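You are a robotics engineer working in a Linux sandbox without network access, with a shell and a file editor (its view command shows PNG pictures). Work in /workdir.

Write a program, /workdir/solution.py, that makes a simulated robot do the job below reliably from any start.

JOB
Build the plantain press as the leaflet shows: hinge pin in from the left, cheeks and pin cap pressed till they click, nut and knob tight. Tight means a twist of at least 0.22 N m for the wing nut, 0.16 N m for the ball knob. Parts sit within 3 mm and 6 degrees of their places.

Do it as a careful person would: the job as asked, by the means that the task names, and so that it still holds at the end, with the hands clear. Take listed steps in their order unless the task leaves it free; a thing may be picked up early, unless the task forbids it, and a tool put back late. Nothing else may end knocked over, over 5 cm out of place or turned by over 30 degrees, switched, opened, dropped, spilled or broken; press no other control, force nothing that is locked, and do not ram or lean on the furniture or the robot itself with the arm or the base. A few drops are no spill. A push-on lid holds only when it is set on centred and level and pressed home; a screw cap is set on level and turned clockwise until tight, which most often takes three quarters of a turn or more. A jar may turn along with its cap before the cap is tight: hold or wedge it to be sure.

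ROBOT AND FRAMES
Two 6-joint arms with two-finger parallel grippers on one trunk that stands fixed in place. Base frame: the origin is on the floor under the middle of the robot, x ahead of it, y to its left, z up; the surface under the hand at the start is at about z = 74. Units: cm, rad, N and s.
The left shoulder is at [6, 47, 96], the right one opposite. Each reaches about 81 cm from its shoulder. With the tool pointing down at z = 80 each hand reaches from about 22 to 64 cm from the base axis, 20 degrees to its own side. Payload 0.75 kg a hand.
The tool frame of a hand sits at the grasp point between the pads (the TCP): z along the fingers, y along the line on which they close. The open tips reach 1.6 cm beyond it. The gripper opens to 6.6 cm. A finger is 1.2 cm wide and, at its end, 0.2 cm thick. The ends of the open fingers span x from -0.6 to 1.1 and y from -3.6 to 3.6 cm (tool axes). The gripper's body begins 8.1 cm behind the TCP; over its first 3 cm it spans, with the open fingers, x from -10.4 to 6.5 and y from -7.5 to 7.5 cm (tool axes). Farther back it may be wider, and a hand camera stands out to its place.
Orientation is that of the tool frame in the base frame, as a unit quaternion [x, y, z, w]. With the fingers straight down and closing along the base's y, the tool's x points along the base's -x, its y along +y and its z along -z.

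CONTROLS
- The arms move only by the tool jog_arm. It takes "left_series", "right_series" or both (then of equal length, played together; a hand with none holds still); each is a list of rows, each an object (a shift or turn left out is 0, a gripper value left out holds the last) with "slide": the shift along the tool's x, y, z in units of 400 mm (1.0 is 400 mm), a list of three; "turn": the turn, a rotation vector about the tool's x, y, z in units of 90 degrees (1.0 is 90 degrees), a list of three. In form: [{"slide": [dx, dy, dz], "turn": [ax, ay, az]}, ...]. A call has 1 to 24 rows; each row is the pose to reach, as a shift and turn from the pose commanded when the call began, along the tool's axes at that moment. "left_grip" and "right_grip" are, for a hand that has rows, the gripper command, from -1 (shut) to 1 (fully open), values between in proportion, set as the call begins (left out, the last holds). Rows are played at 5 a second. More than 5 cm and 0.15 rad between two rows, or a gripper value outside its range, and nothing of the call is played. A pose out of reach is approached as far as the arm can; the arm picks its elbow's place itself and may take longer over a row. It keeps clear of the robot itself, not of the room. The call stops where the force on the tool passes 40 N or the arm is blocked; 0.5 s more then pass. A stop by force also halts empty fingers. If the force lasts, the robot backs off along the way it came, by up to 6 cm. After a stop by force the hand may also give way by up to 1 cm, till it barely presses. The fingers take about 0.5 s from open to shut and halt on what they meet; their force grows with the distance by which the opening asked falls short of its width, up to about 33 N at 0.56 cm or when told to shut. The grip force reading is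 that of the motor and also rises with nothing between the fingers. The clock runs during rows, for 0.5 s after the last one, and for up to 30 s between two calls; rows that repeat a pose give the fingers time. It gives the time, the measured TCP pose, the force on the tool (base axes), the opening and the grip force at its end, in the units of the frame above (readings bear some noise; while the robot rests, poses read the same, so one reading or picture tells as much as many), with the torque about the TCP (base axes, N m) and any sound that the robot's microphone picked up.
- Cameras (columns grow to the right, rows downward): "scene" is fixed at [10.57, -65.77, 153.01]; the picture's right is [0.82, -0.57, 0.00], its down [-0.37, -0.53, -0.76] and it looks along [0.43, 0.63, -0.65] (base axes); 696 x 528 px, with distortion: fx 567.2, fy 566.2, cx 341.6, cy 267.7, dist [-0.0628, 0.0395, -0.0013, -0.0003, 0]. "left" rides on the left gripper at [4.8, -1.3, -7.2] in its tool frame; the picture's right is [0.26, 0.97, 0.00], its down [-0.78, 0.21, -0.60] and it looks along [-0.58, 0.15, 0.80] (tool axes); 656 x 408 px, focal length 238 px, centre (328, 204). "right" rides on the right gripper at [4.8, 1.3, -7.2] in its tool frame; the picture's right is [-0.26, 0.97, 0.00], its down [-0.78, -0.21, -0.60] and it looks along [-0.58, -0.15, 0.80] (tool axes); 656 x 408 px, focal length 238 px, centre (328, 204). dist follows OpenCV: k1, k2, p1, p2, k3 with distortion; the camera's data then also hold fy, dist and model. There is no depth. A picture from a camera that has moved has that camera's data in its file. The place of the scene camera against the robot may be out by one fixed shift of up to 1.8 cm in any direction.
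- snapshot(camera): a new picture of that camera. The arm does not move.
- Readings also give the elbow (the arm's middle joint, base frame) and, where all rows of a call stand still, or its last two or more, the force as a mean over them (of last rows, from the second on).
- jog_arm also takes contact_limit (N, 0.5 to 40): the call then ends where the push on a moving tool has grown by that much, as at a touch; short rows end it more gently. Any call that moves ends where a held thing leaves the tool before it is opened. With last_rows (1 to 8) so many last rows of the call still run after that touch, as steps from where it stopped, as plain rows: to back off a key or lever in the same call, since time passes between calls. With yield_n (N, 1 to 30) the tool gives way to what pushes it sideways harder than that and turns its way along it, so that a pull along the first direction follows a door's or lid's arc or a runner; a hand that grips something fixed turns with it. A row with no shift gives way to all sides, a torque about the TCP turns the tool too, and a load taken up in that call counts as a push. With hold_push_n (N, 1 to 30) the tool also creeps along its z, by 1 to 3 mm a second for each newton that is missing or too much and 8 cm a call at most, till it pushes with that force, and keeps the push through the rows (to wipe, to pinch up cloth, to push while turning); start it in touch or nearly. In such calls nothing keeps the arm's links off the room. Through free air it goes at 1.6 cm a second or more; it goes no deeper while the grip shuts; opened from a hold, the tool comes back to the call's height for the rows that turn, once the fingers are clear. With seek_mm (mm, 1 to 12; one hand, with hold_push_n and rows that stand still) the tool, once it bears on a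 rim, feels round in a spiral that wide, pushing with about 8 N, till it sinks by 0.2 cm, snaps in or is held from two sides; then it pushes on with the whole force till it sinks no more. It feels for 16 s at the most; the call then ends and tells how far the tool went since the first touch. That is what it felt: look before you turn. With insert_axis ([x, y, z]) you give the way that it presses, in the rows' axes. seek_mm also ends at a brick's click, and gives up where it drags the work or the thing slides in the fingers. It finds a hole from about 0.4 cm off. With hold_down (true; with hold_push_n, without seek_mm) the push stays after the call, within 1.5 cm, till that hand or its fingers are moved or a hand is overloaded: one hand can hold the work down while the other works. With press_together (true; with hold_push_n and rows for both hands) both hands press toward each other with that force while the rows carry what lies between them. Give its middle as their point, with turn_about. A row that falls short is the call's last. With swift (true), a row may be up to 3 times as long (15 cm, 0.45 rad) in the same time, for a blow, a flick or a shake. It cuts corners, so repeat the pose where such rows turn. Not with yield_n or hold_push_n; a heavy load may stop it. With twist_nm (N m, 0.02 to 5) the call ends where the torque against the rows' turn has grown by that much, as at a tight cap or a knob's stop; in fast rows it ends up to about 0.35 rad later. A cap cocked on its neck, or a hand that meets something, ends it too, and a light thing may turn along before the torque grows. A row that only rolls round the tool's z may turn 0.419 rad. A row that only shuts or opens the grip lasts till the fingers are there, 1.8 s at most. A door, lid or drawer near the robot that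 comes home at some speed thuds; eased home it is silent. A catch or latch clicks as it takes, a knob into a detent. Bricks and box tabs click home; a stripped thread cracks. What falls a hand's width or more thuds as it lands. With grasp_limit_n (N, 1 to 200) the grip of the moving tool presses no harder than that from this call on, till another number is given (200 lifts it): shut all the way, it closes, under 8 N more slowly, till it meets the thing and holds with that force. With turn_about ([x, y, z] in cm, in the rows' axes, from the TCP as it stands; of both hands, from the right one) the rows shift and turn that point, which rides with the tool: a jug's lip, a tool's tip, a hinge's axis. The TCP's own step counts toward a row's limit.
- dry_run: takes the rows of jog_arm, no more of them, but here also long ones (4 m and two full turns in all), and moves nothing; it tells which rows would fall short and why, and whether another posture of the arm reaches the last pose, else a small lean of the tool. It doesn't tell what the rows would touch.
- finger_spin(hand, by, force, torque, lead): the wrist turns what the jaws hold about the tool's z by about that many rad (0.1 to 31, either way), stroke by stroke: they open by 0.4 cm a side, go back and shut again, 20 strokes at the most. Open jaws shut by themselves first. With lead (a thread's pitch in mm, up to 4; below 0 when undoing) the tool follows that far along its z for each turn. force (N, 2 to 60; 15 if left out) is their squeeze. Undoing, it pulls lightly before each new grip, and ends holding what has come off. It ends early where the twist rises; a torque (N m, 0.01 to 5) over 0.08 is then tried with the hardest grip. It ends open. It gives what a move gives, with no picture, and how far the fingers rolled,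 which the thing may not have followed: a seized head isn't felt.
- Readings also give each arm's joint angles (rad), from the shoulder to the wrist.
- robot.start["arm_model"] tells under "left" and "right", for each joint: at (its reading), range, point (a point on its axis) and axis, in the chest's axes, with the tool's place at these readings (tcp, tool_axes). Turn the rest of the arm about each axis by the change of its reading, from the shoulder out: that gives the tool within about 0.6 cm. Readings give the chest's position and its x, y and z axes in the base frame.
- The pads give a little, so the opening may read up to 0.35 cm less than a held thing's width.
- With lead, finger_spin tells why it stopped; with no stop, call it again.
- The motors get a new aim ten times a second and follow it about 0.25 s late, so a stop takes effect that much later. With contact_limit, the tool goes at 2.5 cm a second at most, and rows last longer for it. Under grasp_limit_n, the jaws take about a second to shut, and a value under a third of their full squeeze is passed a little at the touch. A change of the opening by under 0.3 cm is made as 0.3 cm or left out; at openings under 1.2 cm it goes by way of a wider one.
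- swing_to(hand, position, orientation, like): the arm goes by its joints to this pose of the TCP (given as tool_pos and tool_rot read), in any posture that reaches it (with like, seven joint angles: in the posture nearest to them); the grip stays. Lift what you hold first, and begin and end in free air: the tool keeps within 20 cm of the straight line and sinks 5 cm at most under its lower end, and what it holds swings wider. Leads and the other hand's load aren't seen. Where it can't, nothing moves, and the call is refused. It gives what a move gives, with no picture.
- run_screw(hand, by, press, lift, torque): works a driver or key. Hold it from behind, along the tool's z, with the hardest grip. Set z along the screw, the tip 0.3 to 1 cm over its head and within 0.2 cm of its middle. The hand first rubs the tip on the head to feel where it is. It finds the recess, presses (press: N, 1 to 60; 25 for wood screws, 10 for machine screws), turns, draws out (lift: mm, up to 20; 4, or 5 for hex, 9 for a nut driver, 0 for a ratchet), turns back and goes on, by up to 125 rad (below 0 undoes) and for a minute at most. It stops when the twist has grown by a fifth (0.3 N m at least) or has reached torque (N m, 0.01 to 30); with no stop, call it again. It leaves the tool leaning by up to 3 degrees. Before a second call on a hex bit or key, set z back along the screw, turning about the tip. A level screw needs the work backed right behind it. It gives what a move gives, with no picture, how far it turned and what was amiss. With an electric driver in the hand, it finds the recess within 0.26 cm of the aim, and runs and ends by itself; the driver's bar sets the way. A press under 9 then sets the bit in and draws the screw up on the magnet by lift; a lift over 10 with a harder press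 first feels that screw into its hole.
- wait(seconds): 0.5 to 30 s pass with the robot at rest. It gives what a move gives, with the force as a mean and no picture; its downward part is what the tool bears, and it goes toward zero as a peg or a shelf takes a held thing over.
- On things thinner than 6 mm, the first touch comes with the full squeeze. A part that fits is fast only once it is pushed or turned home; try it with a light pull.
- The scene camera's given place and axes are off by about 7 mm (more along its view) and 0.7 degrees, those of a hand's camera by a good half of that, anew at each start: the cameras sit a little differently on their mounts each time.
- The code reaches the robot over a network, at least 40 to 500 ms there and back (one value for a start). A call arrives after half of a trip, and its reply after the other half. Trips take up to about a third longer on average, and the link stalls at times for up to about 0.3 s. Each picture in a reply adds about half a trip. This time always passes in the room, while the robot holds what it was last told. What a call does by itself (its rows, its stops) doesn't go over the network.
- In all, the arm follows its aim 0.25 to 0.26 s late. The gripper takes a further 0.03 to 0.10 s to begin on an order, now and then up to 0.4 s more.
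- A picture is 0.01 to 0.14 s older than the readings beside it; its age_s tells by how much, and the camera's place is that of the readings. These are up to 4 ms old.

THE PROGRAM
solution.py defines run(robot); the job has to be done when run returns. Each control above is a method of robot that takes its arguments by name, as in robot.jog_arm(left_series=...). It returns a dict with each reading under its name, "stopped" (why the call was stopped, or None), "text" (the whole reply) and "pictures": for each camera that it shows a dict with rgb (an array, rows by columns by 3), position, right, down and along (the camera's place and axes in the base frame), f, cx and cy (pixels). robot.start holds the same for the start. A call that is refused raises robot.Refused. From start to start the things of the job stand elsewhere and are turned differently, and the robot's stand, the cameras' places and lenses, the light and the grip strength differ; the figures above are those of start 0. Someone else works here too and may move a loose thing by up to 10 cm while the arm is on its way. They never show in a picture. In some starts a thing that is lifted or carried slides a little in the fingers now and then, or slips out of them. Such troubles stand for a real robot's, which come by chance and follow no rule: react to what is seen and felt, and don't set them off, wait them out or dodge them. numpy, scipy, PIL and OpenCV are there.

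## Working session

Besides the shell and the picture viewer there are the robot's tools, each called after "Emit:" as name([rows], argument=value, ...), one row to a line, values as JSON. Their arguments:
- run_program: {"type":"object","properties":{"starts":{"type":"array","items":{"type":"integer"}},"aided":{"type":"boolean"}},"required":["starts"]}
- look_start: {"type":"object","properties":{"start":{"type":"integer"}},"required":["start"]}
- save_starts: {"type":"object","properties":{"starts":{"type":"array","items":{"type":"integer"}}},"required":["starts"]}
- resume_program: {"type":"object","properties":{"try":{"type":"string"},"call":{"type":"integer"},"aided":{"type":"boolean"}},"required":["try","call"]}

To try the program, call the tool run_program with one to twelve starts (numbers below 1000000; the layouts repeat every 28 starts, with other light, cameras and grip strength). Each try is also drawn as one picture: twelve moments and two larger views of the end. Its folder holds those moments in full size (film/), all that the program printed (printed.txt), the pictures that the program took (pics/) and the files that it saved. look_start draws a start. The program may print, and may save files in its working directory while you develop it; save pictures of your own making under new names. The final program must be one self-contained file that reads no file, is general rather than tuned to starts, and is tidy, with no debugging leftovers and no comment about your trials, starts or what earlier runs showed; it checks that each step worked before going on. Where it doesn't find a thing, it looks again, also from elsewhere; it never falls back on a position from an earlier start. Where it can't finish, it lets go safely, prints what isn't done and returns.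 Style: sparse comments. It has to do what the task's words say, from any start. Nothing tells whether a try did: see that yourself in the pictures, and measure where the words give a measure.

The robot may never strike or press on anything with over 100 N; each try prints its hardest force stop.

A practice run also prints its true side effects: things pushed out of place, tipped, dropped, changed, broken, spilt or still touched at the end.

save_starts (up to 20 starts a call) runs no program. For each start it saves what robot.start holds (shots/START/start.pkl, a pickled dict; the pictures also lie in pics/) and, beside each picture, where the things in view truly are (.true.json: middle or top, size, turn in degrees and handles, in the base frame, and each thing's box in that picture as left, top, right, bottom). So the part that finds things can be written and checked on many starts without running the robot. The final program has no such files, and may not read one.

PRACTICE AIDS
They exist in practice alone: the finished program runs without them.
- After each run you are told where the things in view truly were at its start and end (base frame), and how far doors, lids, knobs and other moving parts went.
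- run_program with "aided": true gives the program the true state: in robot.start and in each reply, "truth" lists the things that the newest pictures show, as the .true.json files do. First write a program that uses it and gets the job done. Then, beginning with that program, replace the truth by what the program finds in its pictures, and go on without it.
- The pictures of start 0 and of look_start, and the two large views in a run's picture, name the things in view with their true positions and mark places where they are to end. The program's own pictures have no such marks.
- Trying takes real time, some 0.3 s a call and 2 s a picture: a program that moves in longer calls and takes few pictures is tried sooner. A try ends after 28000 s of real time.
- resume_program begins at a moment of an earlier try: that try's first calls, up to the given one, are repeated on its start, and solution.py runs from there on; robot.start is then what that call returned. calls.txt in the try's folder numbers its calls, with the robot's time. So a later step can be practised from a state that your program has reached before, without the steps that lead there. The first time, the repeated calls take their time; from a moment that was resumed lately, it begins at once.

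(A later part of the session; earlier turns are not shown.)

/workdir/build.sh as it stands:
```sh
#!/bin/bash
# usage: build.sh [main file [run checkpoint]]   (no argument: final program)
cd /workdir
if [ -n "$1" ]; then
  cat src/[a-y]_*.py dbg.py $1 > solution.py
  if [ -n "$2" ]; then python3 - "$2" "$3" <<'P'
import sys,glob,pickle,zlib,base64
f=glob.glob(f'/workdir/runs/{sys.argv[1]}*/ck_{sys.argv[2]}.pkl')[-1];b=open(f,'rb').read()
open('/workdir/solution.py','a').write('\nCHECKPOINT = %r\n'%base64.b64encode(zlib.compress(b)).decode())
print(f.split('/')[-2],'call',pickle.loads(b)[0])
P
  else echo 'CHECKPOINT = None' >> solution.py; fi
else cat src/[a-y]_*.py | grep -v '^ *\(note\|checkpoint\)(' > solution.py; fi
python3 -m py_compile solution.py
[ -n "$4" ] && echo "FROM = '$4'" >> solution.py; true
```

```bash
cd /workdir; sed -n 380,730p src/g_job.py
```

```text
        view = self.snap(arm)
        self.check_hold(arm, view, (0,) if entered else SWIVELS)
        if arm.held == 'knob' or afresh and arm.held in HOSTS:
            self.find(arm, HOSTS[arm.held][0], view, 0)
        return self.see(arm, 'base', view) @ self.seat_of(arm.held) @ turned @ inv(arm.in_hand)

    def lay_lever(self, arm):
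        """Lays the lever across the base, where both hands reach it."""
        self.travel(arm, pulled_in(arm, shift(z=9) @ self.pose('base') @ LEVER_REST @ inv(arm.in_hand)))
        for height in (4.5, 1.0, -0.1):
            view = self.snap(arm)
            self.check_hold(arm, view)
            self.look(arm, 'base', view)
            arm.move(shift(z=height) @ self.pose('base') @ LEVER_REST @ inv(arm.in_hand), pace=0.7, free=height > 0)
        self.let_go(arm)

    def insert(self, arm, part):
        """Carries the held part over and feeds it in. If that fails, it is drawn back the way it came."""
        how = HANDLING[part]
        _, turned = self.best_turn(arm, part, self.place_of(part), inv(arm.in_hand), how.width + 0.8,
                                   ROUND if part == 'nut' else how.turns)
        way = self.pose('base')[:3, :3] @ how.way
        outside = shift(*-(how.rims[0][0] + 1.5) * way)
        self.travel(arm, pulled_in(arm, shift(z=2) @ shift(*-way) @ outside @ self.place_of(part) @ turned @ inv(arm.in_hand)))
        arm.move(outside @ self.aim_part(arm, turned, afresh=True), pace=0.8)
        start = arm.pose
        try:
            goal = self.aim_part(arm, turned, afresh=True)
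            for k, (rim, point) in enumerate(how.rims):
                goal = self.pass_rim(arm, goal, turned, rim, point, k > 0)
            arm.move(shift(*(0.1 - how.short) * way) @ goal, pace=0.3, free=False)
            self.aim_part(arm, turned, entered=True)
            note('down', err(arm, self.place_of(part) @ turned @ inv(arm.in_hand), point), arm.force)
        except Trouble:
            arm.move(shift(*((start - arm.pose)[:3, 3] @ way) * way) @ arm.pose, pace=0.5, free=False)
            raise

    def pass_rim(self, arm, goal, turned, rim, point, inside):
        """Gets a point of the held part past the mouth of a hole, rim short of the seat. Returns the goal as last seen."""
        def short(distance):
            return shift(*aside - distance * way) @ goal

        def tip():
            return carry(arm.in_hand, point)

        def to_go():
            return (carry(goal, tip()) - carry(arm.pose, tip())) @ way

        how = HANDLING[arm.held]
        way, upright = self.pose('base')[:3, :3] @ how.way, how.way is DOWNWARD
        for attempt, miss in enumerate(MISSES):
            depth = np.cross(way, np.cross((arm.pose @ arm.mount)[:3, 2], way))
            aside = (miss[0] * depth + miss[1] * np.cross(way, depth)) / norm(depth)
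            # Downward, the shoulder alone makes the last move, for joints that stick don't keep in step.
            slant = arm.swings(tip())[:, 1] if upright else way
            stroke, slant = np.eye(6)[1] / (slant @ way), slant / (slant @ way)
            arm.move(shift(*-0.25 * slant) @ short(rim + 0.05), pace=0.4, free=not (inside or attempt))
            goal = self.aim_part(arm, turned, entered=inside)
            arm.settle(shift(*-0.25 * slant) @ short(rim), tip(), slant, 0.05 if upright else 0.08)
            note('over', rim, err(arm, goal, point))
            if upright:
                arm.creep(stroke * (to_go() - rim + 0.45))
            else:
                arm.move(short(rim - 0.5), pace=0.2, free=False)
            goal = self.aim_part(arm, turned, entered=inside)
            note('probe', err(arm, goal, point), arm.force)
            if to_go() > rim - 0.17:
                arm.stir(tip(), carry(short(0), tip()), way, 2 + inside, 0.3)
                goal = self.aim_part(arm, turned, entered=inside)
                note('stir', err(arm, goal, point), arm.force)
            if to_go() < rim - 0.17:
                return shift(*aside) @ goal
            arm.move(shift(*-0.5 * way) @ arm.pose, pace=0.4, free=False)
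            goal = self.aim_part(arm, turned, entered=inside)
        raise Trouble(f'the {arm.held} does not go in')

    def let_go(self, arm):
        part, pose = arm.held, arm.pose @ arm.in_hand
        arm.held, self.sits[part] = None, ('base', inv(self.pose('base')) @ pose)
        arm.grip(min(arm.width + 1.0, FULL_OPENING))
        if part == 'washer':
            self.sits[part] = 'base', self.seat_of(part)
        clear = carry(pose, SHAPES[part].corners())[:, 2].max() - carry(arm.pose, FINGERTIP)[2]
        arm.move(pulled_in(arm, shift(z=clear + 1.5) @ arm.pose), pace=0.8)
        self.find(arm, part)

    def seated(self, part):
        """Notes that a part is home; the punch and the lever have some play there."""
        seat, sits = self.seat_of(part), self.sits[part][1]
        if part in ON_LEVER:
            seat = shift(*sits[:2, 3], seat[2, 3]) @ turn('z', heading(sits))
        self.sits[part] = 'base', seat
        self.home.add(part)

    def in_place(self, part):
        if part not in self.sits or fallen(self.sits[part][1]):
            return False
        to_go, aside = self.off_seat(part)
        return abs(to_go) < HANDLING[part].short + 0.45 and aside < 0.45

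    def clicked(self):
        return 'snap' in self.left.heard + self.right.heard

    def mount(self, part):
        arm = getattr(self, HANDLING[part].side)
        if part == 'lever' and part in self.load('lever board'):
            self.overlook(self.right, self.pose('base')[:3, 3], [16])
            self.take(self.right, part, *self.prepare(self.right, part, self.pose('base') @ LEVER_REST))
        if self.right.held == 'lever':
            self.lay_lever(self.right)
        hold = None if arm.held else self.prepare(arm, part, self.place_of(part))
        if part == 'cap' and not self.left.busy:
            self.touch(self.left)
            self.seated('pin')
        if hold:
            self.take(arm, part, *hold)
        checkpoint(self, 'got ' + part)
        self.insert(arm, part)
        for force in (8, 12, 16):
            if part == 'cap' and not self.clicked():
                self.squeeze(force)
        self.let_go(arm)
        if not self.in_place(part):
            raise Trouble(f'the {part} is not in its place')

    def press_cheek(self, part):
        arm = self.left
        arm.grip(0)
        top = self.see(arm, 'base') @ self.seat_of(part) @ shift(z=8.0)
        top = within_reach(arm, [top @ hand(0, 0, 0, 0, tilt) @ shift(*-FINGERTIP) for tilt in range(0, 40, 2)])
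        arm.move(shift(z=0.5) @ top, pace=0.5)
        arm.settle(shift(z=0.5) @ top, FINGERTIP, DOWNWARD, 0.1)
        arm.move(top, pace=0.2, free=False)
        q = arm.q
        for force in range(16, 70, 8):
            if self.clicked() or arm.play([arm.leaning(q, k * force * DOWNWARD) for k in (0.8, 0.9, 1, 1)]):
                break
            note('press', force, arm.force, dg(inv(top) @ arm.pose))
        arm.move(shift(z=2) @ top, pace=1.0)
        if not self.clicked():
            raise Trouble(f'the {part} has not clicked')

    def off_hinge(self, arm):
        """Where the hand's pushing point is, from the middle of the face that it is to push."""
        how = PUSHING[arm.side]
        return carry(inv(self.pose('base')) @ arm.pose, how.point) - how.face

    def touch(self, arm):
        """Lays the fingers against the pin's head or the cap."""
        def pose(distance):
            bearing = turn('z', how.yaw) @ hand(-distance, 0, 0, 0, how.tilt) @ shift(*-how.point)
            return base @ shift(*how.face) @ turn('y', -lean) @ bearing

        how, base = PUSHING[arm.side], self.pose('base')
        way = base[:3, :3] @ turn('z', how.yaw)[:3, 0]
        for lean in range(0, 40, 5):
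            if arm.stretch(pose(0)) < REACH - 2:
                break
        arm.grip(how.width)
        self.travel(arm, pulled_in(arm, shift(z=4) @ pose(2.0)))
        arm.move(pose(1.4), pace=1.0)
        base = self.see(arm, 'base')
        arm.settle(pose(0.8), how.point, way, 0.1)
        arm.move(pose(0), pace=0.25, free=False)
        arm.play([arm.leaning(arm.q, force * way) for force in (2, 4, 5, 5, 3, 2)])
        arm.busy = True
        self.see(arm, 'base')
        note('touch', arm.side, arm.force, self.off_hinge(arm))

    def back_off(self, arm):
        if arm.busy:
            away = np.sign(PUSHING[arm.side].face[1]) * self.pose('base')[:3, 1]
            arm.busy = False
            arm.move(shift(*1.8 * away) @ arm.pose, shift(*2.2 * away) @ shift(z=4) @ arm.pose, pace=1.0, free=False)

    def squeeze(self, force):
        """The hands push toward each other along the hinge, for a moment."""
        way = self.pose('base')[:3, 1]
        pulse = np.maximum(force - np.array([30, 20, 10, 0, 0, 10, 20, 30, 40]), 2)
        poses = {arm: [arm.forward(arm.leaning(arm.q, f * s * way))[0] for f in pulse]
                 for arm, s in ((self.left, -1), (self.right, 1))}
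        reply = self.robot.jog_arm(**{arm.side + '_series': arm.rows(rows) for arm, rows in poses.items()})
        for arm, rows in poses.items():
            arm.after(reply, rows[-1])
        note('squeeze', force, self.off_hinge(self.left), self.off_hinge(self.right))

    def press_cap(self):
        """One hand bears on the pin's head, the other on the cap."""
        for force in (18, 22, 25, 28, 31, 34, 36, 36):
            if self.clicked():
                break
            for arm in (self.left, self.right):
                if not arm.busy or norm(self.off_hinge(arm)) > 0.6:
                    self.back_off(arm)
                    self.touch(arm)
            self.squeeze(force)
        self.back_off(self.right)
        self.back_off(self.left)
        if not self.clicked():
            raise Trouble('the cap has not clicked')

    def screw_down(self, part, torque):
        """Spins a part that sits on its stud, half a turn to each grip, and tightens it to this torque."""
        arm, how = self.left, HANDLING[part]
        self.clear_way(arm)
        grip = shift(z=how.point[2] - 0.1) @ hand(0, 0, 0, how.yaw) @ shift(z=-PINCH[2])
        pose = self.pose('base') @ self.sits[part][1]
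        grip = self.best_turn(arm, part, pose, grip, SPIN_OPENING, how.turns)[1] @ grip
        arm.grip(SPIN_OPENING, 1)
        self.travel(arm, shift(z=8) @ pose @ grip)
        for height in (3.5, 0):
            pose, sits = self.find(arm, part), self.sits[part][1]
            above = max((sits - self.seat_of(part))[2, 3], 0)
            seat = pose @ inv(sits) @ shift(*sits[:3, 3] + above * DOWNWARD) @ turn('z', heading(sits))
            arm.move(shift(z=above + height) @ seat @ grip, pace=0.8)
        arm.settle(shift(z=above) @ seat @ grip, (0, 0, PINCH[2]), DOWNWARD, 0.09)
        note('above', above, dg(inv(seat @ grip) @ arm.pose))
        lowest = arm.joints(seat @ grip, arm.q)
        rise = arm.joints(shift(z=1) @ seat @ grip, lowest) - lowest
        lead, turned, drags, step, excess = 0.6 * np.eye(6)[1] * arm.slack[1, 1], 0, [0.1], 60, 0

        def roll(degrees, wait, **options):
            wanted = lowest + rise * max(above - PITCH * turned / 360, 0)
            arm.roll(np.r_[(wanted + arm.slack[:, 0] + lead)[:5], arm.q[5]], degrees, wait, **options)
            return wanted - arm.q

        arm.grip(0)
        while turned < 360 * (above / PITCH + 3) and excess < torque:
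            if arm.q[5] < (-1.4 if step == 60 else -2.6):
                lead = np.clip(lead + 0.6 * roll(-180, 2, **arm.opening(SPIN_OPENING)), -arm.slack[:, 1], arm.slack[:, 1])
                note('back', turned, (arm.pose - seat @ grip)[2, 3] - max(above - PITCH * turned / 360, 0), carry(inv(seat) @ arm.pose, (0, 0, 1.2))[:2], np.array(drags[-3:]))
                roll(0, 3, **arm.opening(0))
            before = arm.q[5]
            roll(step, 1, twist_nm=0.15)
            turned += np.degrees(before - arm.q[5])
            excess = arm.moment[2] - np.median(drags)
            if excess > 0.1:
                note('tighten', turned, step, arm.moment[2], excess, arm.width, np.degrees(arm.q[5]))
                step = np.clip(70 * (torque - excess), 5, 15)
            else:
                step = min(2 * step, 60)
                drags.append(arm.moment[2])
        checkpoint(self, 'spun ' + part)
        arm.play([arm.q + arm.slack[:, 0]] * 2)
        self.sits[part] = 'base', self.seat_of(part) @ turn('z', heading(inv(self.pose('base')) @ arm.pose @ inv(grip)))
        arm.grip(SPIN_OPENING)
        arm.move(shift(z=4.5) @ arm.pose, pace=1.2)
        self.find_lever()
        self.find(arm, part)
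        if excess < torque or (self.sits[part][1] - self.seat_of(part))[2, 3] > 0.25:
            raise Trouble(f'the {part} is not tight')

    def find_lever(self):
        """Looks along the lever from over its free end; returns how far that end is off the middle."""
        arm = self.left
        self.travel(arm, self.pose('base') @ hand(-9, 0, 19, 0, 0))
        self.find(arm, 'lever')
        return (self.seat_of('knob') - shift(*PARTS['knob'][2]))[1, 3]

    def straighten_lever(self):
        """Tightening swings the lever aside within its play; fingers that shut about the knob's place bring it back."""
        arm = self.left
        grip = shift(*PARTS['knob'][2]) @ hand(0, 0, 2.7) @ shift(*-PINCH)
        arm.grip(FULL_OPENING, 1)
        for _ in range(4):
            aside = self.find_lever()
            note('aside', aside)
            if abs(aside) < 0.15:
                return
            arm.move(shift(z=3) @ self.pose('base') @ grip, pace=1.2)
            goal = self.see(arm, 'base', None, ON_LEVER) @ grip
            arm.move(goal, pace=0.8)
            arm.settle(goal, PINCH, DOWNWARD, 0.05)
            arm.grip(3.4, 5)
            arm.grip(FULL_OPENING)
            arm.move(shift(z=4) @ goal, pace=1.2)
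            back = shift(8.5) @ turn('z', np.degrees(aside / 19.3)) @ shift(-8.5)
            self.sits.update({part: ('base', back @ self.sits[part][1]) for part in ON_LEVER})
        raise Trouble('the lever stays askew')

    def fit(self, part):
        for stray in list(self.lost):
            self.locate(stray)
        if not self.in_place(part):
            self.mount(part)
            checkpoint(self, 'in ' + part)
        if 'cheek' in part:
            self.press_cheek(part)
        elif part == 'cap':
            self.press_cap()
        elif part in TORQUES:
            self.screw_down(part, TORQUES[part])
        if part != 'pin':
            self.seated(part)

    def withdraw(self):
        for arm in (self.right, self.left):
            self.back_off(arm)
            self.park(arm)

    def empty_hands(self):
        for arm in (self.left, self.right):
            if arm.held == 'lever':
                self.lay_lever(arm)
            elif arm.held:
                self.put_down(arm)
        self.withdraw()

    def regroup(self, regrip):
        """After a mishap, both hands draw back and look afresh."""
        for arm in (self.left, self.right):
            arm.take_over()
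        self.withdraw()
        if regrip:
            self.empty_hands()
        if 'base' in self.found and not self.lost and not self.left.held:
            self.left.grip(FULL_OPENING, 1)
            self.hunt(self.left, 'base')

    def persist(self, step, part=None):
        for attempt in range(6):
            try:
                if attempt:
                    self.regroup(attempt % 2 == 0)
                step(*[part] if part else [])
                return True
            except (Trouble, ValueError, self.robot.Refused) as trouble:
                print(f'Trouble: {trouble}')
                if isinstance(trouble, Lost) and trouble.part not in self.home:
                    self.sits.pop(trouble.part, None)
                    self.lost[trouble.part] = trouble.pose
                note('TROUBLE' if isinstance(trouble, Trouble) else traceback.format_exc(), trouble)
                checkpoint(self, f'trouble {part} {attempt}')
        return False

    def steps(self):
        return ([('finding the things', self.survey, None), ('drawing the base near', self.draw_base_near, None)]
                + [(part, self.fit, part) for part in PARTS]
                + [('straightening the lever', self.straighten_lever, None), ('clearing the hands', self.withdraw, None)])


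def run(robot):
    job = Job(robot)
    steps = job.steps()
    while steps and job.persist(*steps[0][1:]):
        steps.pop(0)
    if steps:
        job.persist(job.empty_hands)
        print('Not done:', ', '.join(name for name, _, _ in steps))
    else:
        print('The press is built.')
```

```bash
cd /workdir; cat dbg.py m5.py m6.py m7.py lt.py sub.py show.py
```

```text
# ---- development hooks ----
import pickle, time, traceback, base64, zlib
np.set_printoptions(precision=2, suppress=True, linewidth=170)
FITS, CLOCK, NSNAP, LOG = [], [0, 0], [0], []
_fit, _snap, _play = View.fit, Scene.snap, Arm.play
def fit_(self, shape, prior, spread, others, reach, start=None, step=4, fewest=8):
    r = _fit(self, shape, prior, spread, others, reach, start, step, fewest)
    if shape.solids[0][3] != 'finger':
        self.fits.append((shape.solids, prior, spread, others.solids, reach, r[0], r[1]))
        self.fits[:] = self.fits[-6:]
    return r
def snap_(self, arm):
    v = _snap(self, arm); v.fits = []
    FITS.append(dict(call=CLOCK[0], side=arm.side, rgb=v.rgb, grey=v.grey, fits=v.fits, mount=arm.mount, width=arm.width, pose=arm.pose, held=arm.held, in_hand=arm.in_hand, sits=dict(self.sits), state=self.state.copy(), q=arm.q))
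    return v
def play_(self, aims, **o):
    q = self.q.copy(); r = _play(self, aims, **o)
    LOG.append(dict(side=self.side, call=CLOCK[0], clock=CLOCK[1], q0=q, aims=np.array(aims), q=self.q.copy(), held=self.held, o=o, stopped=r, raw={k:v for k,v in self.robot.last.items() if k.startswith(self.side)}, force=self.force, moment=self.moment, J=self.forward(self.q)[1], slack=self.slack.copy()))
    return r
View.fit, Scene.snap, Arm.play = fit_, snap_, play_
LOUD = ['FAIL', 'GAVE UP', 'RESULT']
SHOWN = []
def note(*a):
    line = ' '.join([f'[{CLOCK[0]} {CLOCK[1]:.0f}s v{len(FITS)-1}]'] + [str(round(float(x), 2) if isinstance(x, (float, np.floating)) else x) for x in a])
    open('notes.txt', 'a').write(line + '\n')
    if a and isinstance(a[0], str) and (a[0] in LOUD or a[0].startswith('Traceback')) or 'force on the tool' in line: print(line[:200], flush=True)
def dg(T):
    if T is None: return None
    v = untwist(T); return np.r_[v[:3], np.degrees(v[3:])]
def err(arm, goal, point):
    return dg(inv(goal @ arm.in_hand @ shift(*point)) @ arm.pose @ arm.in_hand @ shift(*point))
class Spy:
    def __init__(s, r): s.r = r; s.start = r.start; s.Refused = r.Refused; s.last = r.start
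    def __getattr__(s, n):
        def f(**k):
            out = getattr(s.r, n)(**k); CLOCK[0] += 1; CLOCK[1] = out.get('clock', CLOCK[1])
            if 'clock' in out: s.last = out
            extra = [l for l in out['text'].split('\n') if l and not l.startswith(('clock', 'left_', 'right_', 'chest', 'left joints', 'right joints', 'taken', 'stops so far'))]
            if extra: note('DONE' if 'snap' in extra[0] else '', 'ROBOT', n, [l.replace('; the commanded pose is now the measured one','')[:230] for l in extra])
            return out
        return f
def checkpoint(S, name):
    d = {k: v for k, v in S.__dict__.items() if k not in ('robot', 'left', 'right')}
    arms = [{k: v for k, v in a.__dict__.items() if k != 'robot'} for a in (S.left, S.right)]
    pickle.dump((CLOCK[0], d, arms), open(f'ck_{name.replace(" ", "_")}.pkl', 'wb')); note('checkpoint', name)
def restore(robot, cls):
    CLOCK[0], d, arms = pickle.loads(zlib.decompress(base64.b64decode(CHECKPOINT)))
    S = cls.__new__(cls); S.__dict__.update(d); S.robot = robot
    S.left, S.right = Arm.__new__(Arm), Arm.__new__(Arm)
    for a, d in zip((S.left, S.right), arms): a.__dict__.update(d); a.robot = robot
    S.left.fix, S.right.fix = S.state[:9], S.state[9:18]; S.__dict__.setdefault('lost', {})
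    return S
def dump():
    for f in FITS: f['rgb'] = cv2.imencode('.png', f['rgb'])[1] if f['rgb'].ndim == 3 else f['rgb']
    pickle.dump(FITS, open('fits.pkl', 'wb')); pickle.dump(LOG, open('log.pkl', 'wb'))
def run(robot):
    try: main(Spy(robot))
    except Exception: note('FAIL', *[l.strip() for l in traceback.format_exc().splitlines() if l.strip()[0] not in '~^'][-7:])
    finally: dump()
def main(robot):
    if CHECKPOINT: S=restore(robot,Job);skip=FROM
    else: S=Job(robot);skip=None
    if 'PREP' in globals(): exec(PREP)
    for name,step,part in S.steps():
        if name==skip: skip=None
        if skip: continue
        if not S.persist(step,part): note('GAVE UP',name);break
        checkpoint(S,name);note('DONE',name)
        if name==globals().get('UNTIL'): break
NAME={'right cheek':'hinge cheek','left cheek':'hinge cheek','cup':'cup mould','stop':'stop','punch':'punch','pin':'hinge pin','cap':'pin cap','washer':'washer','nut':'wing nut','knob':'ball knob','lever':'press lever'}
TRUTH=[None]
_snap2=Scene.snap
def snap2(self,arm):
    class R:
        def snapshot(s,**k):
            out=robot.snapshot(**k);TRUTH[0]=out.get('truth');return out
    robot,self.robot=self.robot,R()
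    try: return _snap2(self,arm)
    finally: self.robot=robot
Scene.snap=snap2
_locate=Job.locate
def locate2(self,part):
    try: _locate(self,part)
    finally:
        ts=[t for t in TRUTH[0] or [] if NAME[part] in t.get('name','') and 'board' not in t['name']]
        P=None if part in self.lost else self.whereabouts(part)
        note('LOCATED',part,None if P is None else (middle(part,P).round(1),'z',P[:3,2].round(2),'yaw %.0f'%heading(P)),'TRUTH',[[t.get(k) for k in ('centre','yaw','tilt')] for t in ts])
Job.locate=locate2
def drop(S,part,rng):
    arm=getattr(S,HANDLING[part].side);place=S.pose('base')@shift(*PARTS[part][2])
    S.take(arm,part,*S.prepare(arm,part,place))
    s=rng.uniform(0.1,0.75);T=arm.pose;T=shift(*(s*(place-T)[:2,3]))@T@turn('y',rng.uniform(-20,20))@turn('x',rng.uniform(-15,15))
    S.travel(arm,raised(arm,T));S.lost[part]=arm.pose@arm.in_hand;arm.held=None
    arm.grip(FULL_OPENING,8);note('DROPPED',part,S.lost[part][:3,3])
def regain(S,part):
    arm=getattr(S,HANDLING[part].side);place=S.pose('base')@shift(*PARTS[part][2])
    for p in list(S.lost): S.locate(p)
    if not arm.held: S.take(arm,part,*S.prepare(arm,part,place))
    s=1 if arm is S.left else -1
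    S.travel(arm,hand(42+2*len(part),s*52 if s>0 else -42,79));arm.held=None;arm.grip(FULL_OPENING);S.park(arm)
def main(robot):
    rng=np.random.default_rng(int(abs(robot.start['left_tool_pos'][0])*1000)+SEED)
    S=Job(robot)
    for name,step,part in S.steps()[:2]: assert S.persist(step,part)
    checkpoint(S,'ready')
    groups=GROUPS[rng.integers(len(GROUPS))]
    for part in groups:
        try: drop(S,part,rng)
        except Trouble as e:
            note('SETUP',e)
            if not isinstance(e,Lost): continue
            S.sits.pop(part,None);S.lost[part]=e.pose
        checkpoint(S,'dropped '+part);S.regroup(False)
        ok=S.persist(S.fit if part in ('right cheek','left cheek','cup','stop','punch') and part not in SKIP else lambda p:regain(S,p),part)
        note('RESULT',part,ok)
        if not ok: S.persist(S.empty_hands);S.lost.clear()
SEED=0;SKIP=['punch']
GROUPS=[['knob','nut','right cheek','stop'],['washer','cap','punch','cup'],['cap','pin','left cheek','stop'],['knob','nut','punch','pin']]
NAME={'right cheek':'hinge cheek','left cheek':'hinge cheek','cup':'cup mould','stop':'stop','punch':'punch','pin':'hinge pin','cap':'pin cap','washer':'washer','nut':'wing nut','knob':'ball knob','lever':'press lever'}
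def main(robot):
    rng=np.random.default_rng(int(abs(robot.start['left_tool_pos'][0])*1000)+1)
    S=Job(robot)
    for name,step,part in S.steps()[:2]: assert S.persist(step,part)
    checkpoint(S,'ready');cases=[]
    def truth(part):
        ts=[t for t in robot.snapshot(camera='scene')['truth'] if NAME[part] in t['name']]
        if not ts: ts=[t for t in robot.snapshot(camera=arm.side)['truth'] if NAME[part] in t['name']]
        if 'cheek' in part and len(ts)>1:
            o=middle(part,S.whereabouts(other));ts=[max(ts,key=lambda t:norm(t['centre']-o))]
        return ts[0] if ts else None
    cheek,other=list(rng.permutation(['right cheek','left cheek']))
    parts=[str(cheek),'stop','nut','washer','cap']+[str(rng.choice(['pin','punch','cup'])),'knob'];other=str(other)
    for part in parts:
        arm=getattr(S,HANDLING[part].side);place=S.pose('base')@shift(*PARTS[part][2])
        try:
            S.take(arm,part,*S.prepare(arm,part,place))
            s=rng.uniform(0.05,0.8);T=arm.pose;T=shift(*(s*(place-T)[:2,3]))@T@turn('y',rng.uniform(-10,10))
            S.travel(arm,raised(arm,T));last=arm.pose@arm.in_hand;arm.held=None;arm.grip(FULL_OPENING,12)
        except Trouble as e:
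            note('SETUP',e);S.sits.pop(part,None);arm.grip(FULL_OPENING);S.regroup(False);continue
        try:
            S.overlook(arm,middle(part,last),[19]);views=[len(FITS)-1];t=truth(part)
            if t is None or t['centre'][2]<70 or t['centre'][0]<20: note('RESULT',part,'gone',t and t['centre']);continue
            p=np.array(t['centre'])
            if norm((p-arm.points[1])[:2])>68: arm=S.other(arm);arm.grip(FULL_OPENING,1)
            if norm((p-middle(part,last))[:2])>9:
                S.overlook(arm,p+[*rng.uniform(-5,5,2),0],[19]);views.append(len(FITS)-1)
            stray=box(4,4,(TABLE,t['foot_top_z'][1]),'oak').at(shift(*p[:2]))
            for aside in (50,-50):
                S.overlook(arm,p+[*rng.uniform(-.5,.5,2),0],(8,11,14),aside,stray);views.append(len(FITS)-1)
            cases.append(dict(part=part,truth=truth(part) or t,last=last,views=views));note('CASE',part,t['centre'],t['tilt'])
        except Trouble as e: note('SETUP',e);S.regroup(False)
    pickle.dump(cases,open('cases.pkl','wb'))
exec(open('/workdir/show.py').read().split("if __name__")[0])
import time
VERB=False
def note(*a):
    if VERB: print('   ',*a)
def scene(run,k,F=None):
    F=F or load(run);f=F[k]
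    _,d,arms=pickle.load(open(glob.glob(f'/workdir/runs/{run}*/ck_*.pkl')[0],'rb'))
    S=Job.__new__(Job);S.__dict__.update(d);S.left,S.right=Arm.__new__(Arm),Arm.__new__(Arm)
    for a,d in zip((S.left,S.right),arms): a.__dict__.update(d);a.held=None
    S.state=f['state'].copy();S.left.fix,S.right.fix=S.state[:9],S.state[9:18];S.sits=dict(f['sits']);S.home=set()
    a=getattr(S,f['side']);a.q=f['q'];a.width=f['width'];a.mount=f['mount'];a.held=f['held'];a.in_hand=f['in_hand']
    o=S.other(a);o.q=o.zero*0+np.array([0,-1,1,0,0,0.])
    return S,a,view(f)
if __name__=='__main__':
  for run,k,parts in eval(sys.argv[1]):
    for part in parts:
        S,a,v=scene(run,k);h,T=S.sits.pop(part);S.look(a,h,v);T=S.pose(h)@T
        t=time.time();sh,P=S.scan(a,v,part,T[:3,3]);
        d=None if P is None else inv(T)@P
        print(run,k,part,'%.2f'%sh,None if P is None else (d[:3,3],round(angle(d))),'%.1fs'%(time.time()-t),flush=True)
def sub(f,*pairs):
    s=open('/workdir/'+f).read()
    for a,b in zip(pairs[::2],pairs[1::2]):
        assert s.count(a)==1,(f,a,s.count(a))
        s=s.replace(a,b)
    open('/workdir/'+f,'w').write(s)
def between_(f,a,b,new):
    s=open('/workdir/'+f).read();i=s.index(a);j=s.index(b,i) if b else len(s)
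    open('/workdir/'+f,'w').write(s[:i]+new+s[j:])
exec(open('/workdir/dev.py').read())
def load(run):
    return pickle.load(open(glob.glob(f'/workdir/runs/{run}*/fits.pkl')[-1],'rb'))
def view(f):
    v=View(dict(rgb=cv2.imdecode(f['rgb'],1),f=237.6,cx=328.,cy=204.,right=[1,0,0],down=[0,1,0],along=[0,0,1],position=[0,0,0]),f['grey']);return v
if __name__=='__main__':
    F=load(sys.argv[1]);s=float(sys.argv[2]);crop=eval(sys.argv[3]);ims=[]
    for k in sys.argv[4:]:
        f=F[int(k)];v=view(f);last={}
        for t in f['fits']: last[len(t[0]),t[0][0][3]]=t
        im=overlay(v,[(Shape(t[0]).at(t[5]),Shape(t[3])) for t in last.values()],s,crop,.8)
        cv2.putText(im,f"{k} "+' '.join('%.2f'%t[6] for t in f['fits']),(3,14),0,.5,(0,0,255),1);ims.append(im)
    mont(ims,'/workdir/v/a.png',max(1,min(len(ims),int(1400//ims[0].shape[1]))))
```

```bash
cd /workdir; ./build.sh m5.py; tail -3 solution.py; cat dev.py; cat st.py
```

```text
        checkpoint(S,name);note('DONE',name)
        if name==globals().get('UNTIL'): break
CHECKPOINT = None
import glob,pickle,json,os,sys
for f in sorted(glob.glob('/workdir/src/[a-y]_*.py')): exec(compile(open(f).read(),f,'exec'))
from mont import mont
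np.set_printoptions(precision=2,suppress=True,linewidth=170)
def overlay(v,items,s=2,crop=None,gamma=1.0):
    im=(255*(v.rgb[...,::-1]/255.)**gamma).astype(np.uint8)
    im=cv2.resize(im,None,fx=s,fy=s,interpolation=cv2.INTER_CUBIC)
    for k,(shape,others) in enumerate(items):
        P,n,c=v.edges(shape,others,5/s)
        for u in v.pixels(P): cv2.circle(im,(int((u[0]+.5)*s),int((u[1]+.5)*s)),1 if s>3 else 0,[(255,255,0),(255,0,255),(0,255,255)][k%3],-1)
    if crop is not None: im=im[max(0,int(crop[1]*s)):int(crop[3]*s),max(0,int(crop[0]*s)):int(crop[2]*s)]
    return im
def tool_pose(r,h):
    T=shift(*r[h+'_tool_pos']);T[:3,:3]=Rotation.from_quat(r[h+'_tool_rot']).as_matrix();return T
def true_pose(t): return shift(t['centre'][0],t['centre'][1],74)@turn('z',t['yaw']+90)
import re,sys,glob,numpy as np,collections
np.set_printoptions(precision=2,suppress=True,linewidth=170)
def vec(s): return np.array(s.split(),float)
out=collections.defaultdict(list)
for f in sorted(sum((glob.glob(f'/workdir/runs/{r}*/notes.txt') for r in sys.argv[1:]),[])):
    part=None;rows={}
    for l in open(f):
        t=l.split('] ',1)[1].strip()
        m=re.match(r'grip (\D+) (\d+)',t)
        if m: part=m[1];cur=dict(run=f.split('/')[-2],tilt=m[2],find=[],hold=[],probe=0,stir=0,down=None,w=None,after=None);out[part].append(cur);continue
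        if not part: continue
        V=re.findall(r'\[([^\]]*)\]',t)
        if t.startswith('find '+part):
            sh=float(t[len('find '+part):].split()[0])
            if cur['w'] is None: cur['find']=(sh,vec(V[0]))
            elif cur['after'] is None: cur['after']=(sh,vec(V[0]))
        elif t.startswith('width'): cur['w']=t.split()[1]
        elif t.startswith('hold'): cur['hold'].append((float(t.split()[1]),vec(V[0])))
        elif t.startswith('probe'): cur['probe']+=1
        elif t.startswith('stir'): cur['stir']+=1
        elif t.startswith('down'): cur['down']=vec(V[0])
for p,rs in out.items():
    print(p)
    for c in rs:
        h=c['hold']
        print(' ',c['run'][4:],'t'+c['tilt'],'w',c['w'],'F%.2f'%c['find'][0] if c['find'] else '',c['find'][1][:3] if c['find'] else '','H%.2f'%min(x[0] for x in h) if h else '',h[min(3,len(h)-1)][1][[0,2,4]] if h else '',f"p{c['probe']} s{c['stir']}",'A%.2f'%c['after'][0] if c['after'] else '',c['after'][1][:3] if c['after'] else '')
```

Emit:
run_program(starts=[36,37,38,39,40,41,42,43])

```text
start 36: the program ran to its end; ended at 1789 s after 815 calls; force stops 0; side effects: none; picture: runs/060_start36/film.png
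truly, at the start (base frame, cm): press base middle [57.8, 11.0, 75.2], turned -87.0 degrees; lever stop middle [38.8, 40.6, 77.7], turned -84.0 degrees; cup mould middle [55.5, 30.3, 76.6], turned -84.0 degrees; punch middle [41.1, 28.8, 78.8], turned -84.0 degrees; press lever middle [54.2, -18.8, 78.1], turned -84.0 degrees; hinge pin middle [46.6, 38.3, 76.8], turned 6.0 degrees; thick washer middle [45.7, -11.2, 76.3], turned -84.0 degrees; hinge cheek middle [54.0, 44.7, 79.4], turned -84.0 degrees; hinge cheek middle [54.6, 38.7, 79.4], turned -84.0 degrees; pin cap middle [44.9, -4.7, 76.2], turned 6.0 degrees; wing nut middle [53.1, -5.3, 76.3], turned -84.0 degrees; ball knob middle [60.7, -6.0, 77.7], turned -84.0 degrees; press board middle [47.4, 35.4, 75.4], turned -84.0 degrees; lever board middle [53.7, -11.3, 75.4], turned -84.0 degrees
truly, at the end (base frame, cm): press base middle [36.5, 8.0, 75.2], turned -90.0 degrees; lever stop middle [31.0, 8.0, 77.5], turned -130.0 degrees; cup mould middle [37.5, 8.0, 77.1], turned -92.0 degrees; punch middle [37.5, 8.0, 80.5], turned -6.0 degrees; press lever middle [35.4, 8.0, 81.8], turned -90.0 degrees; hinge pin middle [45.0, 8.0, 80.9], turned 180.0 degrees; thick washer middle [37.5, 8.0, 82.3], turned -132.0 degrees; hinge cheek middle [45.0, 10.5, 79.0], turned -90.0 degrees; hinge cheek middle [45.0, 5.3, 79.0], turned -90.0 degrees; pin cap middle [45.0, 3.6, 80.9], turned 0.0 degrees; wing nut middle [37.6, 8.0, 83.6], turned 151.0 degrees; ball knob middle [25.8, 8.0, 84.6], turned -51.0 degrees; press board middle [47.4, 35.5, 75.4], turned -84.0 degrees; lever board middle [53.4, -11.6, 75.4], turned -84.0 degrees
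Trouble: the punch has left the fingers
Trouble: the punch is not where it was
Trouble: the punch is not where it was
Trouble: the knob has left the fingers

start 37: the program ran to its end; ended at 1317 s after 635 calls; force stops 0; side effects: none; picture: runs/060_start37/film.png
truly, at the start (base frame, cm): press base middle [55.2, 8.9, 75.2], turned -89.0 degrees; lever stop middle [48.8, 36.6, 77.7], turned -80.0 degrees; cup mould middle [66.2, 27.7, 76.6], turned -80.0 degrees; punch middle [52.0, 25.0, 78.8], turned -80.0 degrees; press lever middle [48.2, -22.6, 78.1], turned -117.0 degrees; hinge pin middle [56.7, 34.9, 76.8], turned 10.0 degrees; thick washer middle [45.2, -11.5, 76.3], turned -117.0 degrees; hinge cheek middle [63.6, 41.9, 79.4], turned -80.0 degrees; hinge cheek middle [64.7, 36.0, 79.4], turned -80.0 degrees; pin cap middle [48.1, -5.7, 76.2], turned -26.0 degrees; wing nut middle [54.6, -10.7, 76.3], turned -117.0 degrees; ball knob middle [60.7, -15.4, 77.7], turned -117.0 degrees; lever board middle [51.9, -16.0, 75.4], turned -117.0 degrees; press board middle [57.8, 32.2, 75.4], turned -80.0 degrees
truly, at the end (base frame, cm): press base middle [35.8, 8.6, 75.2], turned -90.0 degrees; lever stop middle [30.3, 8.6, 77.5], turned -131.0 degrees; cup mould middle [36.9, 8.7, 77.1], turned -131.0 degrees; punch middle [36.9, 8.6, 80.6], turned 174.0 degrees; press lever middle [34.8, 8.6, 81.8], turned -90.0 degrees; hinge pin middle [44.4, 8.6, 80.9], turned -180.0 degrees; thick washer middle [37.0, 8.6, 82.3], turned -93.0 degrees; hinge cheek middle [44.3, 11.2, 79.0], turned -90.0 degrees; hinge cheek middle [44.3, 6.0, 79.0], turned -90.0 degrees; pin cap middle [44.4, 4.2, 81.0], turned 0.0 degrees;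 wing nut middle [36.9, 8.6, 83.6], turned 175.0 degrees; ball knob middle [25.2, 8.6, 84.6], turned -68.0 degrees; press board middle [57.5, 32.2, 75.4], turned -79.0 degrees; lever board middle [51.9, -16.1, 75.4], turned -117.0 degrees

start 38: the program ran to its end; ended at 971 s after 603 calls; force stops 0; side effects: none; picture: runs/060_start38/film.png
truly, at the start (base frame, cm): press base middle [54.9, 12.4, 75.2], turned -88.0 degrees; lever stop middle [43.7, 40.3, 77.7], turned -81.0 degrees; cup mould middle [61.0, 31.0, 76.6], turned -81.0 degrees; punch middle [46.7, 28.7, 78.8], turned -81.0 degrees; press lever middle [53.7, -20.2, 78.1], turned -66.0 degrees; hinge pin middle [51.6, 38.5, 76.8], turned 9.0 degrees; thick washer middle [43.3, -15.6, 76.3], turned -66.0 degrees; hinge cheek middle [58.6, 45.3, 79.4], turned -81.0 degrees; hinge cheek middle [59.6, 39.4, 79.4], turned -81.0 degrees; pin cap middle [40.6, -9.7, 76.2], turned 25.0 degrees; wing nut middle [48.5, -7.8, 76.3], turned -66.0 degrees; ball knob middle [56.0, -6.1, 77.7], turned -66.0 degrees; lever board middle [51.0, -13.3, 75.4], turned -66.0 degrees; press board middle [52.6, 35.7, 75.4], turned -81.0 degrees
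truly, at the end (base frame, cm): press base middle [37.5, 8.6, 75.2], turned -88.0 degrees; lever stop middle [32.0, 8.4, 77.5], turned -128.0 degrees; cup mould middle [38.5, 8.7, 77.1], turned -108.0 degrees; punch middle [38.6, 8.7, 80.6], turned 176.0 degrees; press lever middle [36.4, 8.6, 81.8], turned -88.0 degrees; hinge pin middle [46.0, 8.9, 80.9], turned 2.0 degrees; thick washer middle [38.6, 8.7, 82.3], turned -51.0 degrees; hinge cheek middle [45.9, 11.5, 79.0], turned -88.0 degrees; hinge cheek middle [46.1, 6.3, 79.0], turned -87.0 degrees; pin cap middle [46.1, 4.5, 80.9], turned 2.0 degrees; wing nut middle [38.6, 8.7, 83.6], turned 154.0 degrees; ball knob middle [26.8, 8.3, 84.6], turned -47.0 degrees; press board middle [52.6, 36.1, 75.4], turned -80.0 degrees; lever board middle [50.8, -13.3, 75.4], turned -65.0 degrees

start 39: the program ran to its end; ended at 1255 s after 608 calls; force stops 0; side effects: none; picture: runs/060_start39/film.png
truly, at the start (base frame, cm): press base middle [52.1, 11.1, 75.2], turned -82.0 degrees; lever stop middle [46.2, 40.7, 77.7], turned -90.0 degrees; cup mould middle [61.7, 28.6, 76.6], turned -90.0 degrees; punch middle [47.2, 28.7, 78.8], turned -90.0 degrees; press lever middle [53.3, -18.3, 78.1], turned -92.0 degrees; hinge pin middle [53.6, 37.6, 76.8], turned 0.0 degrees; thick washer middle [46.0, -9.5, 76.3], turned -92.0 degrees; hinge cheek middle [61.7, 43.1, 79.4], turned -90.0 degrees; hinge cheek middle [61.7, 37.1, 79.4], turned -90.0 degrees; pin cap middle [46.2, -3.0, 76.2], turned -2.0 degrees; wing nut middle [54.1, -4.8, 76.3], turned -92.0 degrees; ball knob middle [61.6, -6.6, 77.7], turned -92.0 degrees; press board middle [54.2, 34.7, 75.4], turned -90.0 degrees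; lever board middle [53.9, -10.8, 75.4], turned -92.0 degrees
truly, at the end (base frame, cm): press base middle [36.9, 9.9, 75.2], turned -83.0 degrees; lever stop middle [31.5, 9.2, 77.5], turned -143.0 degrees; cup mould middle [37.9, 10.1, 77.1], turned -103.0 degrees; punch middle [37.9, 10.1, 80.6], turned -179.0 degrees; press lever middle [35.8, 9.8, 81.8], turned -83.0 degrees; hinge pin middle [45.3, 11.0, 80.9], turned -173.0 degrees; thick washer middle [38.0, 10.1, 82.3], turned -85.0 degrees; hinge cheek middle [45.0, 13.6, 79.0], turned -82.0 degrees; hinge cheek middle [45.7, 8.4, 79.0], turned -83.0 degrees; pin cap middle [45.9, 6.7, 80.9], turned 7.0 degrees; wing nut middle [37.9, 10.1, 83.6], turned -171.0 degrees; ball knob middle [26.2, 8.6, 84.6], turned -61.0 degrees; press board middle [54.0, 34.7, 75.4], turned -90.0 degrees; lever board middle [53.8, -10.9, 75.4], turned -92.0 degrees

start 40: the program ran to its end; ended at 1165 s after 659 calls; force stops 0; side effects: none; picture: runs/060_start40/film.png
truly, at the start (base frame, cm): press base middle [52.2, 8.7, 75.2], turned -98.0 degrees; lever stop middle [42.0, 42.7, 77.7], turned -100.0 degrees; cup mould middle [55.1, 28.1, 76.6], turned -100.0 degrees; punch middle [40.9, 30.7, 78.8], turned -100.0 degrees; press lever middle [56.7, -21.1, 78.1], turned -88.0 degrees; hinge pin middle [48.8, 38.3, 76.8], turned -10.0 degrees; thick washer middle [48.7, -12.8, 76.3], turned -88.0 degrees; hinge cheek middle [57.7, 42.4, 79.4], turned -100.0 degrees; hinge cheek middle [56.6, 36.5, 79.4], turned -100.0 degrees; pin cap middle [48.5, -6.3, 76.2], turned 2.0 degrees; wing nut middle [56.5, -7.6, 76.3], turned -88.0 degrees; ball knob middle [64.1, -8.8, 77.7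], turned -88.0 degrees; press board middle [48.8, 35.4, 75.4], turned -100.0 degrees; lever board middle [56.7, -13.6, 75.4], turned -88.0 degrees
truly, at the end (base frame, cm): press base middle [37.2, 6.8, 75.2], turned -98.0 degrees; cup mould middle [38.2, 6.7, 77.1], turned -97.0 degrees; punch middle [38.3, 6.7, 80.6], turned -104.0 degrees; press lever middle [36.1, 7.0, 81.8], turned -98.0 degrees; hinge pin middle [45.6, 5.6, 80.9], turned -8.0 degrees; thick washer middle [38.2, 6.7, 82.3], turned -79.0 degrees; hinge cheek middle [46.0, 8.1, 79.0], turned -99.0 degrees; hinge cheek middle [45.2, 3.0, 79.0], turned -98.0 degrees; pin cap middle [45.0, 1.2, 80.9], turned -8.0 degrees; wing nut middle [38.3, 6.7, 83.6], turned 160.0 degrees; ball knob middle [26.6, 8.3, 84.6], turned -77.0 degrees; press board middle [48.7, 35.4, 75.4], turned -100.0 degrees; lever board middle [56.4, -13.7, 75.4], turned -87.0 degrees

start 41: the program ran to its end; ended at 1036 s after 641 calls; force stops 0; side effects: none; picture: runs/060_start41/film.png
truly, at the start (base frame, cm): press base middle [52.4, 11.5, 75.2], turned -93.0 degrees; lever stop middle [39.4, 38.6, 77.7], turned -81.0 degrees; cup mould middle [56.7, 29.3, 76.6], turned -81.0 degrees; punch middle [42.3, 27.0, 78.8], turned -81.0 degrees; press lever middle [54.2, -22.4, 78.1], turned -101.0 degrees; hinge pin middle [47.3, 36.8, 76.8], turned 9.0 degrees; thick washer middle [48.4, -12.6, 76.3], turned -101.0 degrees; hinge cheek middle [54.3, 43.6, 79.4], turned -81.0 degrees; hinge cheek middle [55.3, 37.7, 79.4], turned -81.0 degrees; pin cap middle [49.6, -6.2, 76.2], turned -11.0 degrees; wing nut middle [57.2, -9.2, 76.3], turned -101.0 degrees; ball knob middle [64.2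, -12.1, 77.7], turned -101.0 degrees; lever board middle [56.0, -15.1, 75.4], turned -101.0 degrees; press board middle [48.3, 34.0, 75.4], turned -81.0 degrees
truly, at the end (base frame, cm): press base middle [36.3, 8.8, 75.2], turned -92.0 degrees; lever stop middle [30.8, 9.0, 77.5], turned -133.0 degrees; cup mould middle [37.3, 8.8, 77.1], turned -93.0 degrees; punch middle [37.4, 8.8, 80.6], turned 172.0 degrees; press lever middle [35.2, 8.9, 81.8], turned -92.0 degrees; hinge pin middle [44.8, 8.5, 80.9], turned 178.0 degrees; thick washer middle [37.3, 8.8, 82.3], turned -90.0 degrees; hinge cheek middle [44.9, 11.1, 79.0], turned -92.0 degrees; hinge cheek middle [44.7, 5.9, 79.0], turned -92.0 degrees; pin cap middle [44.6, 4.1, 80.9], turned -2.0 degrees; wing nut middle [37.4, 8.8, 83.6], turned 173.0 degrees; ball knob middle [25.6, 9.2, 84.6], turned -50.0 degrees; press board middle [48.2, 34.0, 75.4], turned -81.0 degrees; lever board middle [55.9, -15.1, 75.4], turned -101.0 degrees

start 42: the program ran to its end; ended at 1051 s after 622 calls; force stops 0; side effects: none; picture: runs/060_start42/film.png
truly, at the start (base frame, cm): press base middle [53.7, 12.0, 75.2], turned -93.0 degrees; lever stop middle [42.5, 41.7, 77.7], turned -89.0 degrees; cup mould middle [58.1, 29.9, 76.6], turned -89.0 degrees; punch middle [43.6, 29.7, 78.8], turned -89.0 degrees; press lever middle [44.8, -20.4, 78.1], turned -103.0 degrees; hinge pin middle [50.0, 38.7, 76.8], turned 1.0 degrees; thick washer middle [39.3, -10.4, 76.3], turned -103.0 degrees; hinge cheek middle [57.9, 44.4, 79.4], turned -89.0 degrees; hinge cheek middle [58.0, 38.4, 79.4], turned -89.0 degrees; pin cap middle [40.7, -4.1, 76.2], turned -12.0 degrees; wing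 nut middle [48.2, -7.3, 76.3], turned -103.0 degrees; ball knob middle [55.2, -10.5, 77.7], turned -103.0 degrees; press board middle [50.6, 35.8, 75.4], turned -89.0 degrees; lever board middle [46.8, -13.2, 75.4], turned -103.0 degrees
truly, at the end (base frame, cm): press base middle [35.5, 9.5, 75.2], turned -93.0 degrees; lever stop middle [30.0, 9.7, 77.5], turned -152.0 degrees; cup mould middle [36.5, 9.5, 77.1], turned -94.0 degrees; punch middle [36.6, 9.5, 80.6], turned 171.0 degrees; press lever middle [34.4, 9.6, 81.8], turned -93.0 degrees; hinge pin middle [44.0, 9.1, 80.9], turned 177.0 degrees; thick washer middle [36.6, 9.6, 82.3], turned -90.0 degrees; hinge cheek middle [44.1, 11.7, 79.0], turned -92.0 degrees; hinge cheek middle [43.8, 6.5, 79.0], turned -92.0 degrees; pin cap middle [43.8, 4.8, 80.9], turned -3.0 degrees; wing nut middle [36.6, 9.5, 83.6], turned 171.0 degrees; ball knob middle [24.8, 10.0, 84.6], turned -47.0 degrees; press board middle [50.5, 35.8, 75.4], turned -89.0 degrees; lever board middle [46.7, -13.2, 75.4], turned -103.0 degrees

start 43: the program ran to its end; ended at 1097 s after 649 calls; force stops 0; side effects: none; picture: runs/060_start43/film.png
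truly, at the start (base frame, cm): press base middle [56.0, 9.6, 75.2], turned -96.0 degrees; cup mould middle [59.6, 27.9, 76.6], turned -115.0 degrees; punch middle [46.5, 34.0, 78.8], turned -115.0 degrees; press lever middle [47.9, -21.8, 78.1], turned -107.0 degrees; hinge pin middle [56.1, 39.3, 76.8], turned -25.0 degrees; thick washer middle [42.9, -11.5, 76.3], turned -107.0 degrees; hinge cheek middle [65.8, 41.0, 79.4], turned -115.0 degrees; hinge cheek middle [63.2, 35.6, 79.4], turned -115.0 degrees; pin cap middle [44.8, -5.2, 76.2], turned -16.0 degrees; wing nut middle [52.0, -8.9, 76.3], turned -107.0 degrees; ball knob middle [58.8, -12.5, 77.7], turned -107.0 degrees; lever board middle [50.3, -14.7, 75.4], turned -107.0 degrees; press board middle [55.4, 36.5, 75.4], turned -115.0 degrees
truly, at the end (base frame, cm): press base middle [36.8, 8.3, 75.2], turned -96.0 degrees; lever stop middle [31.3, 8.9, 77.5], turned -176.0 degrees; cup mould middle [37.8, 8.3, 77.1], turned -136.0 degrees; punch middle [37.9, 8.2, 80.6], turned 168.0 degrees; press lever middle [35.7, 8.4, 81.8], turned -96.0 degrees; hinge pin middle [45.2, 7.5, 80.9], turned 174.0 degrees; thick washer middle [37.8, 8.1, 82.3], turned -95.0 degrees; hinge cheek middle [45.5, 10.1, 79.0], turned -97.0 degrees; hinge cheek middle [45.0, 4.9, 79.0], turned -96.0 degrees; pin cap middle [44.8, 3.1, 80.9], turned -6.0 degrees; wing nut middle [37.9, 8.2, 83.6], turned 172.0 degrees; ball knob middle [26.1, 9.4, 84.6], turned -54.0 degrees; press board middle [55.0, 36.6, 75.4], turned -115.0 degrees; lever board middle [50.3, -14.7, 75.4], turned -106.0 degrees
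```

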